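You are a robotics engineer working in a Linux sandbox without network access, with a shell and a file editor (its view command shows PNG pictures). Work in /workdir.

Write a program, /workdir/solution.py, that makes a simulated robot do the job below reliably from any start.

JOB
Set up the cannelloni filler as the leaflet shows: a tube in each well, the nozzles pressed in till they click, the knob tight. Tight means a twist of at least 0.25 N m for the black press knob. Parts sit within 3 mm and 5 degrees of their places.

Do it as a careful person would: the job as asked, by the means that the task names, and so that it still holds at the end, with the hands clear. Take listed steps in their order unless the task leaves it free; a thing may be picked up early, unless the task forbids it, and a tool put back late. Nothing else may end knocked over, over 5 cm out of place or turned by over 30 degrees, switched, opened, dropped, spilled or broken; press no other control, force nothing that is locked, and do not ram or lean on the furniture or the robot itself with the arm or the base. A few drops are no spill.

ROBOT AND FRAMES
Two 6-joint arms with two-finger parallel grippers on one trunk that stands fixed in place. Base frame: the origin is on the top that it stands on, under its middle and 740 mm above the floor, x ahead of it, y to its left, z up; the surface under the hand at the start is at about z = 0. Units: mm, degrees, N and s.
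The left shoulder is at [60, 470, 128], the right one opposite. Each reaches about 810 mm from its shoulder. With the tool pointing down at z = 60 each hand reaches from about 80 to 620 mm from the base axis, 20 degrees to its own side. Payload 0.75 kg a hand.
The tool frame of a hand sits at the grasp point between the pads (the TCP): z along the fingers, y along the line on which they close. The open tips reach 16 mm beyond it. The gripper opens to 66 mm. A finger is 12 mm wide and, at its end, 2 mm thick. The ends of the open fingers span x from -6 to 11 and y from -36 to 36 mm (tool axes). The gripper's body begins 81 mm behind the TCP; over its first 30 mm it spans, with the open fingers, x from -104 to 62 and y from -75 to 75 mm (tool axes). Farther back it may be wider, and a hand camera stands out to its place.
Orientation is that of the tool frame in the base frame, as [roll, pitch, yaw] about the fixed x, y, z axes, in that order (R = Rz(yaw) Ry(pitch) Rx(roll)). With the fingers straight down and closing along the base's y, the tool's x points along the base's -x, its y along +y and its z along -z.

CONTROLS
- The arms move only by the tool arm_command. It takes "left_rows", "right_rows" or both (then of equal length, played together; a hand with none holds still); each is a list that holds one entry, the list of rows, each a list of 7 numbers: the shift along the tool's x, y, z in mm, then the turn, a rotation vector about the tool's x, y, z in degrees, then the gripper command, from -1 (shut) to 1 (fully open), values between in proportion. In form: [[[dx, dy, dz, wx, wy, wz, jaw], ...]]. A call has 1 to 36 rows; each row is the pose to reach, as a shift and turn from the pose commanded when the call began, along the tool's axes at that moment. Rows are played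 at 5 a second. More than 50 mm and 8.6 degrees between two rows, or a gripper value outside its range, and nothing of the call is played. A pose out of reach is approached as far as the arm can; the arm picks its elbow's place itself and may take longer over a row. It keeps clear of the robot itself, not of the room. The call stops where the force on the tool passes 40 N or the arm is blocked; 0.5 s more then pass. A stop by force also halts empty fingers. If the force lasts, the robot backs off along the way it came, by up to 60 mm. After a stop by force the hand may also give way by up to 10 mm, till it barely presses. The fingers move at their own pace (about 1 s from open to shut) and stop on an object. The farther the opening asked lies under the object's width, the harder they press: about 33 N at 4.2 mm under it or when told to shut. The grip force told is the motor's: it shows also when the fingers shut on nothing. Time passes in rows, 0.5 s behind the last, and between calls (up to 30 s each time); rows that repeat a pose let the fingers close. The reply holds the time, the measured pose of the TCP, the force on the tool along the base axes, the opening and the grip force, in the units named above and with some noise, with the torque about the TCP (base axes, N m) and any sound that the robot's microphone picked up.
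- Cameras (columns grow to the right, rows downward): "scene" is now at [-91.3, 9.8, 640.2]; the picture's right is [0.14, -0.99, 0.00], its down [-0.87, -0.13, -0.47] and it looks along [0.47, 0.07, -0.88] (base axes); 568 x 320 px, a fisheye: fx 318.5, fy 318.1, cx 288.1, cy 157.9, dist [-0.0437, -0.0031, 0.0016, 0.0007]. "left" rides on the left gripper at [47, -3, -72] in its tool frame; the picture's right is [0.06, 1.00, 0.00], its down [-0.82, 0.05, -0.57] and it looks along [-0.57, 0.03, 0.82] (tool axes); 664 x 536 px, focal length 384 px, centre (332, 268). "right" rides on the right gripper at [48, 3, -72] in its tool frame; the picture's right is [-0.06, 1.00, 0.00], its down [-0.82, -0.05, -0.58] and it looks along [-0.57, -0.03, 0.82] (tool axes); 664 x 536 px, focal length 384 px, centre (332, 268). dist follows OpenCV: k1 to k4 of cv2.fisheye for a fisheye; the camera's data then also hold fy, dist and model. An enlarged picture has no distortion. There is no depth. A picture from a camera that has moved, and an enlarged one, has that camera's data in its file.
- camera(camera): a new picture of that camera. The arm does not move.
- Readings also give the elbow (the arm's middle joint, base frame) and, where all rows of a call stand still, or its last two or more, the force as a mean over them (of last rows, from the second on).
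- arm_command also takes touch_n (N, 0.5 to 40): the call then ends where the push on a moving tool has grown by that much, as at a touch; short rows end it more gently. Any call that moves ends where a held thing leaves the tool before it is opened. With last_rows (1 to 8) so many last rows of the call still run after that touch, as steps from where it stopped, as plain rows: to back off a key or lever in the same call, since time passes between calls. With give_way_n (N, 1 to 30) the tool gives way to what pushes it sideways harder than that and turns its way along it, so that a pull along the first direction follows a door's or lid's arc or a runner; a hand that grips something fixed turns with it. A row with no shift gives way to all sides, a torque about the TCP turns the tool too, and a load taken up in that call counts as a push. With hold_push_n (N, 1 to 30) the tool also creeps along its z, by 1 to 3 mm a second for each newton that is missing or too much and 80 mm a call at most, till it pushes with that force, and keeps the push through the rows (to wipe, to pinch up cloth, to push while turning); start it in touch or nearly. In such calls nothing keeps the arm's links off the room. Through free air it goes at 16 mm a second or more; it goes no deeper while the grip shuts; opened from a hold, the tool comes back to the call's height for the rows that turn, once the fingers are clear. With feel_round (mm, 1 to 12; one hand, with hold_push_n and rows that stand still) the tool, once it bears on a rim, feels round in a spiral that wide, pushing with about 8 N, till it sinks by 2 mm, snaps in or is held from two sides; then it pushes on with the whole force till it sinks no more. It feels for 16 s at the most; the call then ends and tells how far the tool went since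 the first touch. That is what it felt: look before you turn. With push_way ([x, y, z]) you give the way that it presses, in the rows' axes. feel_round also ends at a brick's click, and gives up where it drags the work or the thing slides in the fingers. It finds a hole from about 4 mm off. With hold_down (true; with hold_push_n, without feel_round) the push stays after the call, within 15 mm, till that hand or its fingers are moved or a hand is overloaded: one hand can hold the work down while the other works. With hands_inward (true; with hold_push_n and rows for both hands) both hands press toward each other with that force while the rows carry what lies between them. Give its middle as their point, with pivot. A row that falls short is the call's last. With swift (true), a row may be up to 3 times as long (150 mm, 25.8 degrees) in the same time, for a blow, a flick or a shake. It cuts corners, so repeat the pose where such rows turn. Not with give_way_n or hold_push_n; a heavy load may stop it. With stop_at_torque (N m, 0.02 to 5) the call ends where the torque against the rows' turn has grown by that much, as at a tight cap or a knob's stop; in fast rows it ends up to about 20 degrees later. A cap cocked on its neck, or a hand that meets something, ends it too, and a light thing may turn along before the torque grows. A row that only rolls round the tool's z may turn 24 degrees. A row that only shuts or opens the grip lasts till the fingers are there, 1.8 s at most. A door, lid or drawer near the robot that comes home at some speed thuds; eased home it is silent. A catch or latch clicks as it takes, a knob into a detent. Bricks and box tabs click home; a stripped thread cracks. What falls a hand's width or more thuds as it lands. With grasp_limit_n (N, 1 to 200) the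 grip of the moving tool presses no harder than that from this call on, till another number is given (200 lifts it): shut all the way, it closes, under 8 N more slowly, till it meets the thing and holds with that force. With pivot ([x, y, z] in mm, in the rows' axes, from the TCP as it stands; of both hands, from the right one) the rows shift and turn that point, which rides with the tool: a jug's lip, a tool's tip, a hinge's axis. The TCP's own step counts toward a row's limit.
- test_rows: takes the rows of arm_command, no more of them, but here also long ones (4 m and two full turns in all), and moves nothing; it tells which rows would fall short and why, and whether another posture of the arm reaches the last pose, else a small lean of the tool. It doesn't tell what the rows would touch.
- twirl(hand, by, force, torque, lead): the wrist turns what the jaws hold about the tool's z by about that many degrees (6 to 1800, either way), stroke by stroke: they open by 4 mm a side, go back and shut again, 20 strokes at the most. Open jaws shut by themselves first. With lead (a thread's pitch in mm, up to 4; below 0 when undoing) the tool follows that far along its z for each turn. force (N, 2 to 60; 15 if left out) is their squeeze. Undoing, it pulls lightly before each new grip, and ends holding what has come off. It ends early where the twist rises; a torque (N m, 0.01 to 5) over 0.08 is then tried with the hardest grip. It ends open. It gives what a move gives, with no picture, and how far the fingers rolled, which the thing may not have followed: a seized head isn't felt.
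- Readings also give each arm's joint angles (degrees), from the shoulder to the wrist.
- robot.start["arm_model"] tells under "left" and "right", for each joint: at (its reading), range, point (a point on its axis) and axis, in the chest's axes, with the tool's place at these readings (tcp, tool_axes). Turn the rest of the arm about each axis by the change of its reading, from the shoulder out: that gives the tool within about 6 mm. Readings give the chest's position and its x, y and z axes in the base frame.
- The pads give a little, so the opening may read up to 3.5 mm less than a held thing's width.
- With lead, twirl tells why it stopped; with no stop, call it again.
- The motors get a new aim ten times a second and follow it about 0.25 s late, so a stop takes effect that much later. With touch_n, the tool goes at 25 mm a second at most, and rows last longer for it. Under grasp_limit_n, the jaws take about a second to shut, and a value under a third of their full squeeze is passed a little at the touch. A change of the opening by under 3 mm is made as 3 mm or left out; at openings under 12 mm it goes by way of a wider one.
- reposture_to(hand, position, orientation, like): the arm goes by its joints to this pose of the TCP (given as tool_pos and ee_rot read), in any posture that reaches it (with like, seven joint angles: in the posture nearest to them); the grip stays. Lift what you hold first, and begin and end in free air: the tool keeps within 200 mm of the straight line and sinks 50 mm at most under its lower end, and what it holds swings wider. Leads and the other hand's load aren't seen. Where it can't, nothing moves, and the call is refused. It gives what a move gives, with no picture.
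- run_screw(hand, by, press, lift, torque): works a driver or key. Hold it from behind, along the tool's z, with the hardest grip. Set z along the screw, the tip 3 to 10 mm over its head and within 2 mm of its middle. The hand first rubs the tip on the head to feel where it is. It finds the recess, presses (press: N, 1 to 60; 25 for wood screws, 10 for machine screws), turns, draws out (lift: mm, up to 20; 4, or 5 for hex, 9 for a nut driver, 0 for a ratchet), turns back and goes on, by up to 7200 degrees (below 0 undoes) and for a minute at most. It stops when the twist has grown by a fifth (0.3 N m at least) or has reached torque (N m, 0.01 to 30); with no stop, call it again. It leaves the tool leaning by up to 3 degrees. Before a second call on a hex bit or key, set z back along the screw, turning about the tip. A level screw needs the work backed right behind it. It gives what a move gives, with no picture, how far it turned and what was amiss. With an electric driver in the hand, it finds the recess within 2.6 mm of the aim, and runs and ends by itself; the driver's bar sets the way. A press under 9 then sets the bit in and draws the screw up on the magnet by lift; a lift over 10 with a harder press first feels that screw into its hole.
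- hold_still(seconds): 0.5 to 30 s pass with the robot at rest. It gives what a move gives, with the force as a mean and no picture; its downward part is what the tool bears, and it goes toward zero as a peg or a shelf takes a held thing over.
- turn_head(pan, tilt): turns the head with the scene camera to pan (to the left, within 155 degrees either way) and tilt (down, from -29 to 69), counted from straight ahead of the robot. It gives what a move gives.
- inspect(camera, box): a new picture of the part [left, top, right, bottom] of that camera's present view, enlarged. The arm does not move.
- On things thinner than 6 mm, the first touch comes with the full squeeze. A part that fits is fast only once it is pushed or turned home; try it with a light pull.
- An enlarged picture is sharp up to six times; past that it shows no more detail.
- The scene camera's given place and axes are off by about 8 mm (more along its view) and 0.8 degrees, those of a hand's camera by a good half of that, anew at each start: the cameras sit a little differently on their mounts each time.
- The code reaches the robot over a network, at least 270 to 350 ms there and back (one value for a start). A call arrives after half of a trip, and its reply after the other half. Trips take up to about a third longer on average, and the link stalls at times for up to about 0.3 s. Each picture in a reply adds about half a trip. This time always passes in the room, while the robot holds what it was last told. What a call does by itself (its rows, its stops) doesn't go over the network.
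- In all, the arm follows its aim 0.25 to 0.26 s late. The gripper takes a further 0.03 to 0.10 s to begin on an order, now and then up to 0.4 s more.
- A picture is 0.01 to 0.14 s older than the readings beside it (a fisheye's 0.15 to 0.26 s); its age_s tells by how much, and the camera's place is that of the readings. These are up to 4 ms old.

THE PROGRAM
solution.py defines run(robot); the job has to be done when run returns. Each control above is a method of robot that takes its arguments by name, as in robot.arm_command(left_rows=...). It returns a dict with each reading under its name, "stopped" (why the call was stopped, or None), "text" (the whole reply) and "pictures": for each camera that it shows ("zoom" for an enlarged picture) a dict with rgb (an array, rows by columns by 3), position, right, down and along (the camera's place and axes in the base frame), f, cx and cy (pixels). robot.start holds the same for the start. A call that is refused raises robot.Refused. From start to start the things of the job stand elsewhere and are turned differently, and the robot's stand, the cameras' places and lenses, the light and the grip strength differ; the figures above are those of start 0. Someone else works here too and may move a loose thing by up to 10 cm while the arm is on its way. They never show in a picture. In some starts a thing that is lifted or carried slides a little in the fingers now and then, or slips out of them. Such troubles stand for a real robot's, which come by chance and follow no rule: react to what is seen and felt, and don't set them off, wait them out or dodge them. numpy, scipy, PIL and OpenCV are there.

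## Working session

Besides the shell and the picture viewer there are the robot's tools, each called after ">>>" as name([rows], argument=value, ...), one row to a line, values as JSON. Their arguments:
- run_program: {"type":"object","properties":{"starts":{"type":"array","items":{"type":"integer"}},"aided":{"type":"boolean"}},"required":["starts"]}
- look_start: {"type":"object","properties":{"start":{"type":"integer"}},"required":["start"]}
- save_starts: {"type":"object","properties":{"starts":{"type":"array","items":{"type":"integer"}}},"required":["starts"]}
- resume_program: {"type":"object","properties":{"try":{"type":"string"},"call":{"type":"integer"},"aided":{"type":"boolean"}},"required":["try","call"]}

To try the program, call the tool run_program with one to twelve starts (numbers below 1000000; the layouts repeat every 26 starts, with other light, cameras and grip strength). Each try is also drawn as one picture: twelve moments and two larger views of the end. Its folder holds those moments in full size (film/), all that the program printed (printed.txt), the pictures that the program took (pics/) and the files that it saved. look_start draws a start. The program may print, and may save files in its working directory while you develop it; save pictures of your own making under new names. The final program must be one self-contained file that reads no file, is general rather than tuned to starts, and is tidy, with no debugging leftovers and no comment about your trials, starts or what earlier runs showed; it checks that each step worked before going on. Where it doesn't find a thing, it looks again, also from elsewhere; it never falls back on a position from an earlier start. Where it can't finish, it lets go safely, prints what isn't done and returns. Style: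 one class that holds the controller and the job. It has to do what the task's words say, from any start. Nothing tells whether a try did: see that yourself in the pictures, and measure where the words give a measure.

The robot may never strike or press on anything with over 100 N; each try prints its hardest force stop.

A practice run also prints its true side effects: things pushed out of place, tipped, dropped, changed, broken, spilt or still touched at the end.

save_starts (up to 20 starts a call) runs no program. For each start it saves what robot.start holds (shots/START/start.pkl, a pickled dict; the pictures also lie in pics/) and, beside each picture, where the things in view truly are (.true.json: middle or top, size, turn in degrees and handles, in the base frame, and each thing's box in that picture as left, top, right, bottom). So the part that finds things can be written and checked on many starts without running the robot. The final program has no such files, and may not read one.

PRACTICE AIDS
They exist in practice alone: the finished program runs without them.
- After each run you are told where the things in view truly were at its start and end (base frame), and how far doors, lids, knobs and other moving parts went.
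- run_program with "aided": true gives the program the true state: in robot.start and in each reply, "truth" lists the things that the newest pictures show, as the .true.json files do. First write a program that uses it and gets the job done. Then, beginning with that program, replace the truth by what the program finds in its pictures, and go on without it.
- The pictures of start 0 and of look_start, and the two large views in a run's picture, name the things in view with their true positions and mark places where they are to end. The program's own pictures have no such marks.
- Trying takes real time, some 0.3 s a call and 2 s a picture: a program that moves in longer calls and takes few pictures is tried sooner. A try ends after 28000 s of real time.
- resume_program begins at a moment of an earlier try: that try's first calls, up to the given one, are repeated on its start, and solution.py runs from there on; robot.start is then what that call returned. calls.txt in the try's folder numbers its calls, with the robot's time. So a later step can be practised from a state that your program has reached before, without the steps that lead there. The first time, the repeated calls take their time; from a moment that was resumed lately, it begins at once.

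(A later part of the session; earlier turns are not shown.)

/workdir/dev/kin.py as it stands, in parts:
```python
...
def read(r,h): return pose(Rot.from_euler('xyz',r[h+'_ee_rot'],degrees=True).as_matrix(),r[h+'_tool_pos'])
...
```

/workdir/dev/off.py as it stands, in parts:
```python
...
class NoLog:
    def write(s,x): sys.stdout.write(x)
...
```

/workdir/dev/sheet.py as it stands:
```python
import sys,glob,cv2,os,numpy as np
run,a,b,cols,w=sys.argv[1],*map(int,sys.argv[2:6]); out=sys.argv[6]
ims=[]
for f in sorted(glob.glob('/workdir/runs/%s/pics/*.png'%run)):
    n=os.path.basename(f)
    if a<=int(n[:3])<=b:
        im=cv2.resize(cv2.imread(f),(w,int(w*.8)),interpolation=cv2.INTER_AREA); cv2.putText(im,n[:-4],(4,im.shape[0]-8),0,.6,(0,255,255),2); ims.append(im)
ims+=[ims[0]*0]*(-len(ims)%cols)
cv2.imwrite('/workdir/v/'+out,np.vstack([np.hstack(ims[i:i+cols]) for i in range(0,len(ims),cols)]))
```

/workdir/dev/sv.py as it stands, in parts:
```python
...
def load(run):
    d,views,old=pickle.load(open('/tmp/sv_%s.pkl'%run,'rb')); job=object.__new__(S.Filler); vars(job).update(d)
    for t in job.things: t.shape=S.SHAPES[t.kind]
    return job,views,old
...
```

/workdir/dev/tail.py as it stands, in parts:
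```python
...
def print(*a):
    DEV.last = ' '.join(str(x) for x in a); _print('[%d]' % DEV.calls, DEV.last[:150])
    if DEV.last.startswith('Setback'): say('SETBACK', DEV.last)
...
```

View /workdir/v/s206.png

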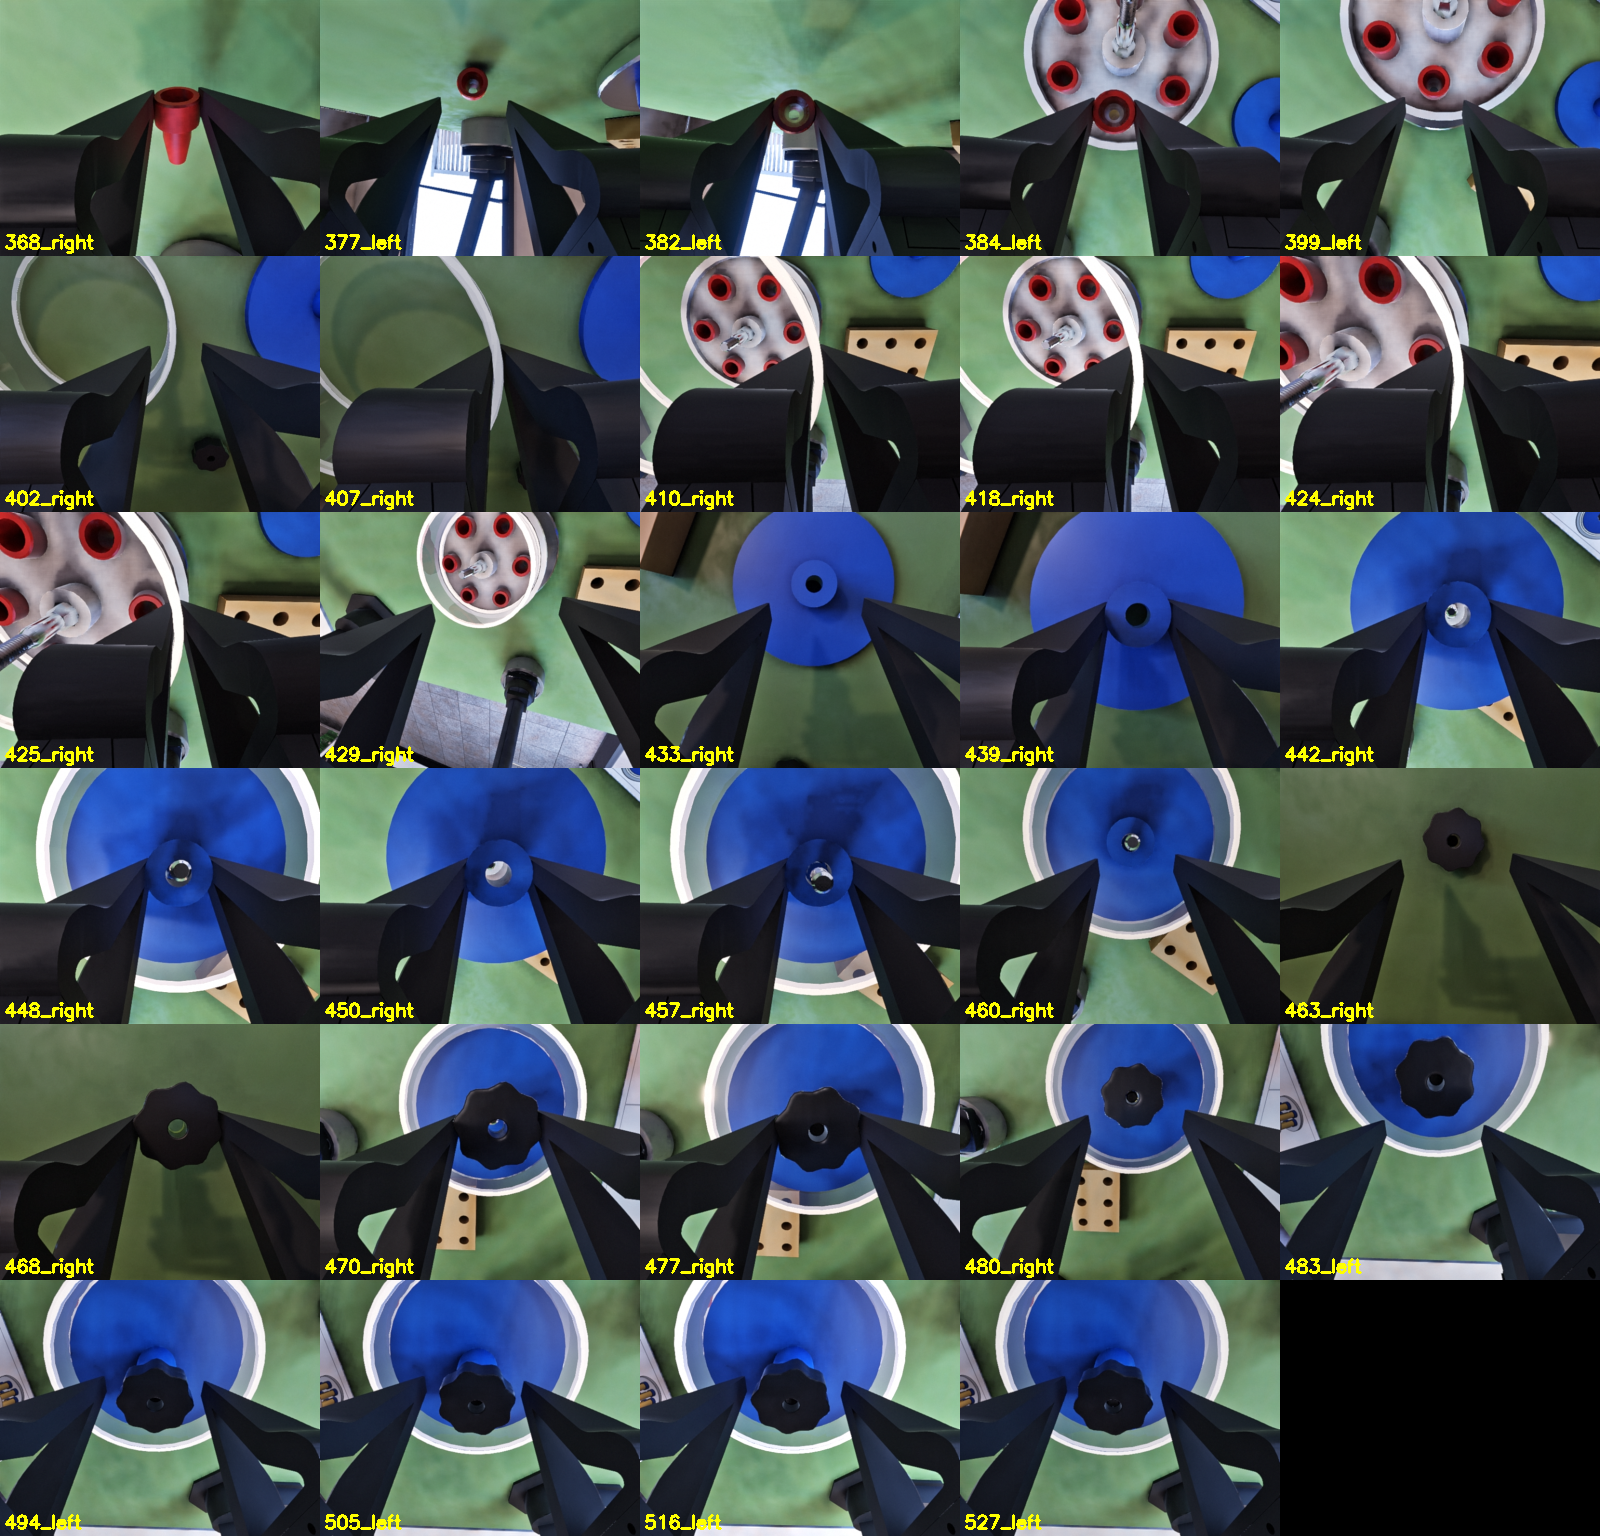

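```bash
cd /workdir && cat > dev/skews.py <<'EOF'
import pickle,glob,re,sys
for f in sorted(glob.glob('/workdir/runs/0[345]*/log.txt')):
    run=f.split('/')[-2]
    if int(run[:3])<34: continue
    L=open(f).read().split('\n'); adv=[int(l.split()[0]) for l in L if 'ADVANCE piston' in l]
    if not adv: continue
    knob=[int(l.split()[0]) for l in L if 'ADVANCE knob' in l]+[9999]
    wig=[int(l.split()[0]) for l in L if 'wiggle' in l and adv[0]<int(l.split()[0])<knob[0]]
    seq=[]
    for t in sorted(glob.glob('/workdir/runs/%s/tape/*.pkl'%run)):
        n=int(t[-8:-4])
        if n<adv[0]: continue
        for th in pickle.load(open(t,'rb'))[3].get('truth') or []:
            if 'disc' in th['name']:
                v=int((th['yaw']+90+30)%60-30)
                if not seq or v!=seq[-1][1]: seq.append((n,v))
    if seq: sys.stdout.write('%s w%s %s | '%(run[9:],wig or '',seq[0][1] if len(seq)==1 else seq))
EOF
python dev/skews.py; echo; python dev/sheet.py 052_start202 150 215 5 300 s202.png;  python dev/sheet.py 052_start204 172 225 5 300 s204.png
```

```text
104 w [(403, 1), (418, 0)] | 105 w[397] [(379, 0), (395, -1)] | 106 w [(376, 1), (433, 0)] | 107 w 0 | 108 w 1 | 109 w 1 | 110 w -1 | 82 w 0 | 16 w 1 | 21 w [(410, 0), (487, -1), (494, 0), (495, -1)] | 23 w 0 | 25 w [(378, 0), (513, -8), (514, -17)] | 16 w -1 | 23 w 0 | 24 w [(380, -1), (396, 0)] | 25 w[407] [(389, 0), (405, -1), (406, 0)] | 39 w [(379, 0), (507, -1)] | 41 w 0 | 43 w[432] [(415, 0), (431, 1), (432, 0), (433, 1), (546, 0)] | 45 w [(389, 1), (513, 0)] | 46 w[427] 1 | 48 w [(413, 1), (539, 0)] | 50 w 0 | 51 w 0 | 130 w [(402, 0), (462, 3), (463, 1)] | 131 w -1 | 132 w 1 | 133 w [(427, 0), (495, 6), (496, -2), (497, 0), (498, -8), (499, -13), (501, -9), (502, 0)] | 134 w [(421, 0), (439, -1)] | 135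 w -1 | 136 w 1 | 137 w 0 | 138 w [(394, 0), (566, -1)] | 139 w[413] [(397, 1), (411, 2), (412, 1), (522, 0)] | 140 w 1 | 141 w [(440, -1), (510, 1), (513, 4), (516, 3), (552, 4), (624, 3)] | 132 w [(360, -1), (424, 0)] | 142 w[444] [(429, 0), (442, 1), (444, 0)] | 144 w 0 | 146 w 0 | 148 w 0 | 149 w[443] [(421, 0), (442, -1)] | 151 w[428] [(412, -2), (426, -1)] | 153 w [(378, 0), (391, -1)] | 154 w [(395, -1), (472, 0)] | 157 w 1 | 159 w 1 | 1005 w 1 | 1024 w 0 | 1033 w 0 | 1037 w [(437, 1), (581, 0)] | 1073 w [(420, 1), (440, 0)] | 1076 w [(341, 1), (468, 0)] | 1079 w [(384, 0), (400, 1), (463, 0)] | 1081 w [(457, 1), (590, 0)] | 1082 w [(398, 1), (500, 0)] | 1101 w 0 | 1106 w 0 | 155 w 1 | 202 w[430] [(409, 0), (428, 1)] | 204 w 1 | 206 w -1 | 
```

View /workdir/v/s202.png

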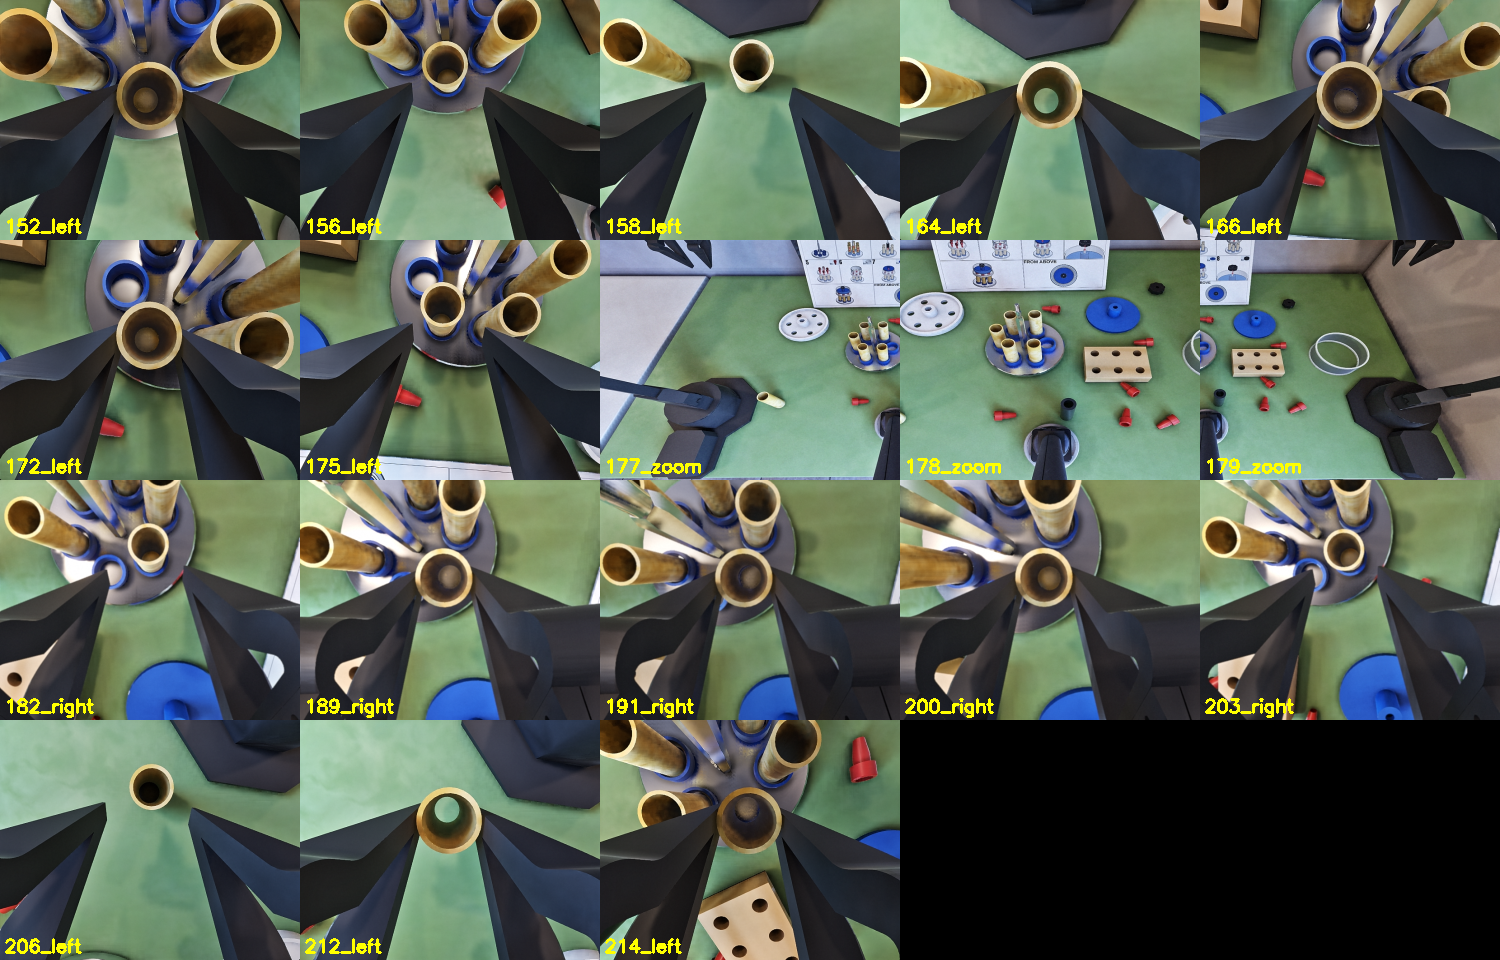

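View /workdir/v/s204.png

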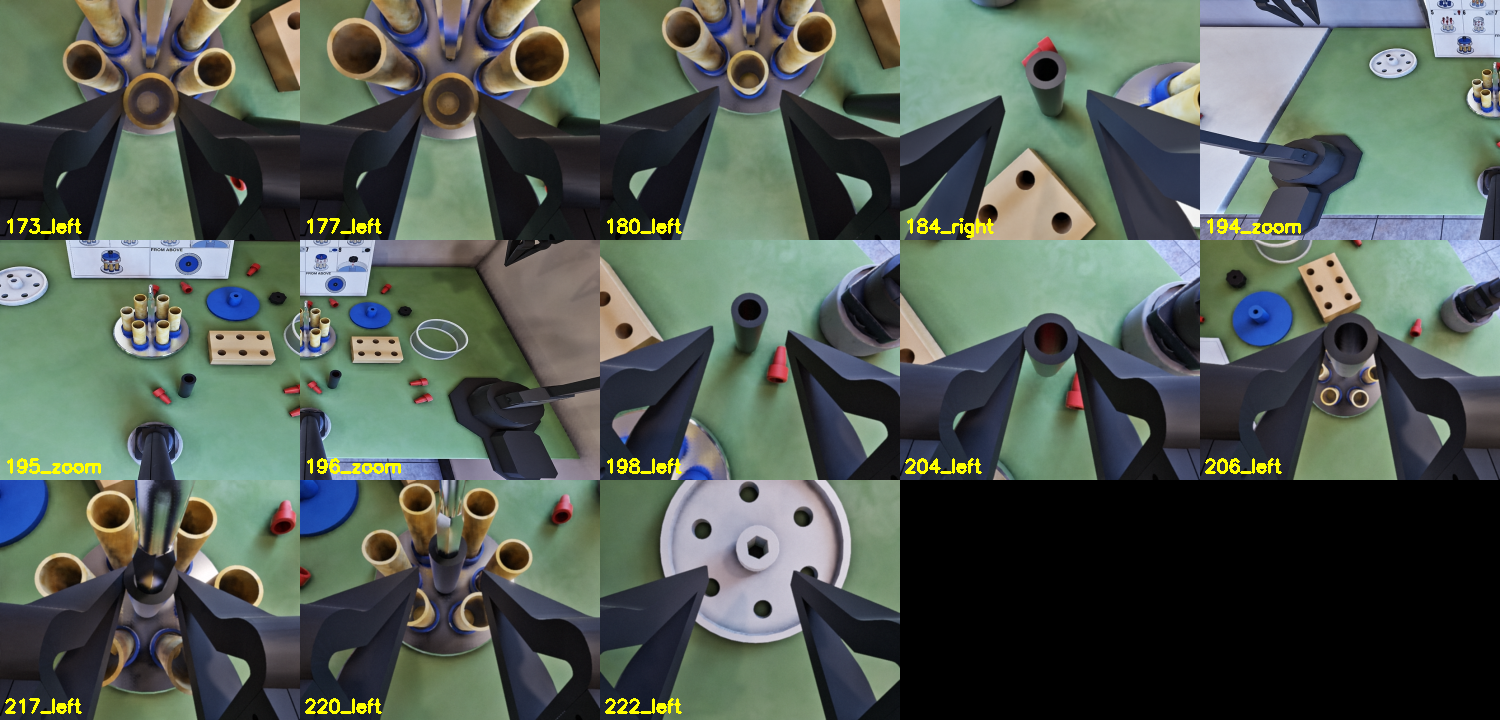

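```bash
cd /workdir && cmp solution.py dev/final_v2.py && echo same && wc -l solution.py && python -c "import ast;ast.parse(open('solution.py').read());print('parses')" && grep -nE "open\(|pickle|imwrite|\.save\(|truth|np\.load|time\.sleep" solution.py; grep -nE "^class |^def |^import |^from " solution.py; grep -n "print(" solution.py
```

```text
same
1879 solution.py
parses
7:from collections import Counter
8:from types import SimpleNamespace as Record
10:import cv2
11:import numpy as np
12:from scipy.spatial import ConvexHull
13:from scipy.spatial.transform import Rotation
21:def shift(x=0.0, y=0.0, z=0.0):
28:def turn(axis, angle):
37:def inverse(pose):
41:def twist(vector):
49:def untwist(pose):
54:def apply(pose, points):
59:def tilt_of(pose):
78:def shoulder(hand):
82:def links(hand, q):
91:def forward(hand, q):
95:def backward(hand, tool, least=0.0):
111:def joint_margin(q):
115:def gravity_load(hand, q):
127:def circle(r, z, x=0.0, y=0.0, lobe=0.0):
135:def line(a, b, count):
141:def loop(corners, count):
145:def six(r):
149:def box(x0, x1, y0, y1, z0, z1):
153:def make_shape(edges=(), cones=(), solids=(), hulls=(), **traits):
167:def pipe(r_in, r_out, height, **traits):
172:def distance(shape, points):
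182:def hides(shape, points, eye, grow):
206:def fingers(opening):
221:def nozzle_disc(filled=(), rim=True, **traits):
290:def stuffed(*size):
299:def hand_balls(opening):
310:def through(waypoints, count):
318:def table_pixels(hue, saturation):
325:def make_view(picture, pose, blockers=()):
340:def project(view, points):
347:def in_sight(view, points):
356:def has_colour(view, colour, points, spread=1):
363:def outline(view, shape, pose):
379:def edge_field(view, coarseness):
389:def rate(view, shape, poses, blur):
406:def nearest_edges(view, pixels, normals, reach):
423:def refine(view, shape, guess, frame, sigma, start=np.zeros(6), reaches=(8, 6, 5, 4, 3, 3, 2, 2)):
451:def locate(view, shape, guess, frame, sigma, blur=2.0, tries=2500):
466:def about_middle(shape, pose):
471:def overturned(shape, pose):
475:def at_rest(shape, pose):
480:def resting(shape, rest, yaw=0.0):
485:def grid(area, spacing):
489:def area_round(point, reach):
493:def spacing_for(shape):
497:def relief(things, area):
512:def table_poses(view, shape, rests, area, yaws=None):
525:def perched_poses(view, shape, things, area):
542:def sightings(view, shape, candidates):
569:def alike(shape, pose, other):
575:def quality(view, shape, fit):
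586:def hub_agrees(view, pose):
593:def stands_free(view, shape, pose):
602:def silhouette(view, shape, pose):
606:def convincing(shape):
611:def unexplained(view, shape, twins=False):
663:def cheapest(plans):
667:class Filler:
1878:def run(robot):
1842:            print('Setback: %s.' % setback)
1875:        print('Not done: %s.' % ', '.join(left) if left else 'The filler is set up.')
```

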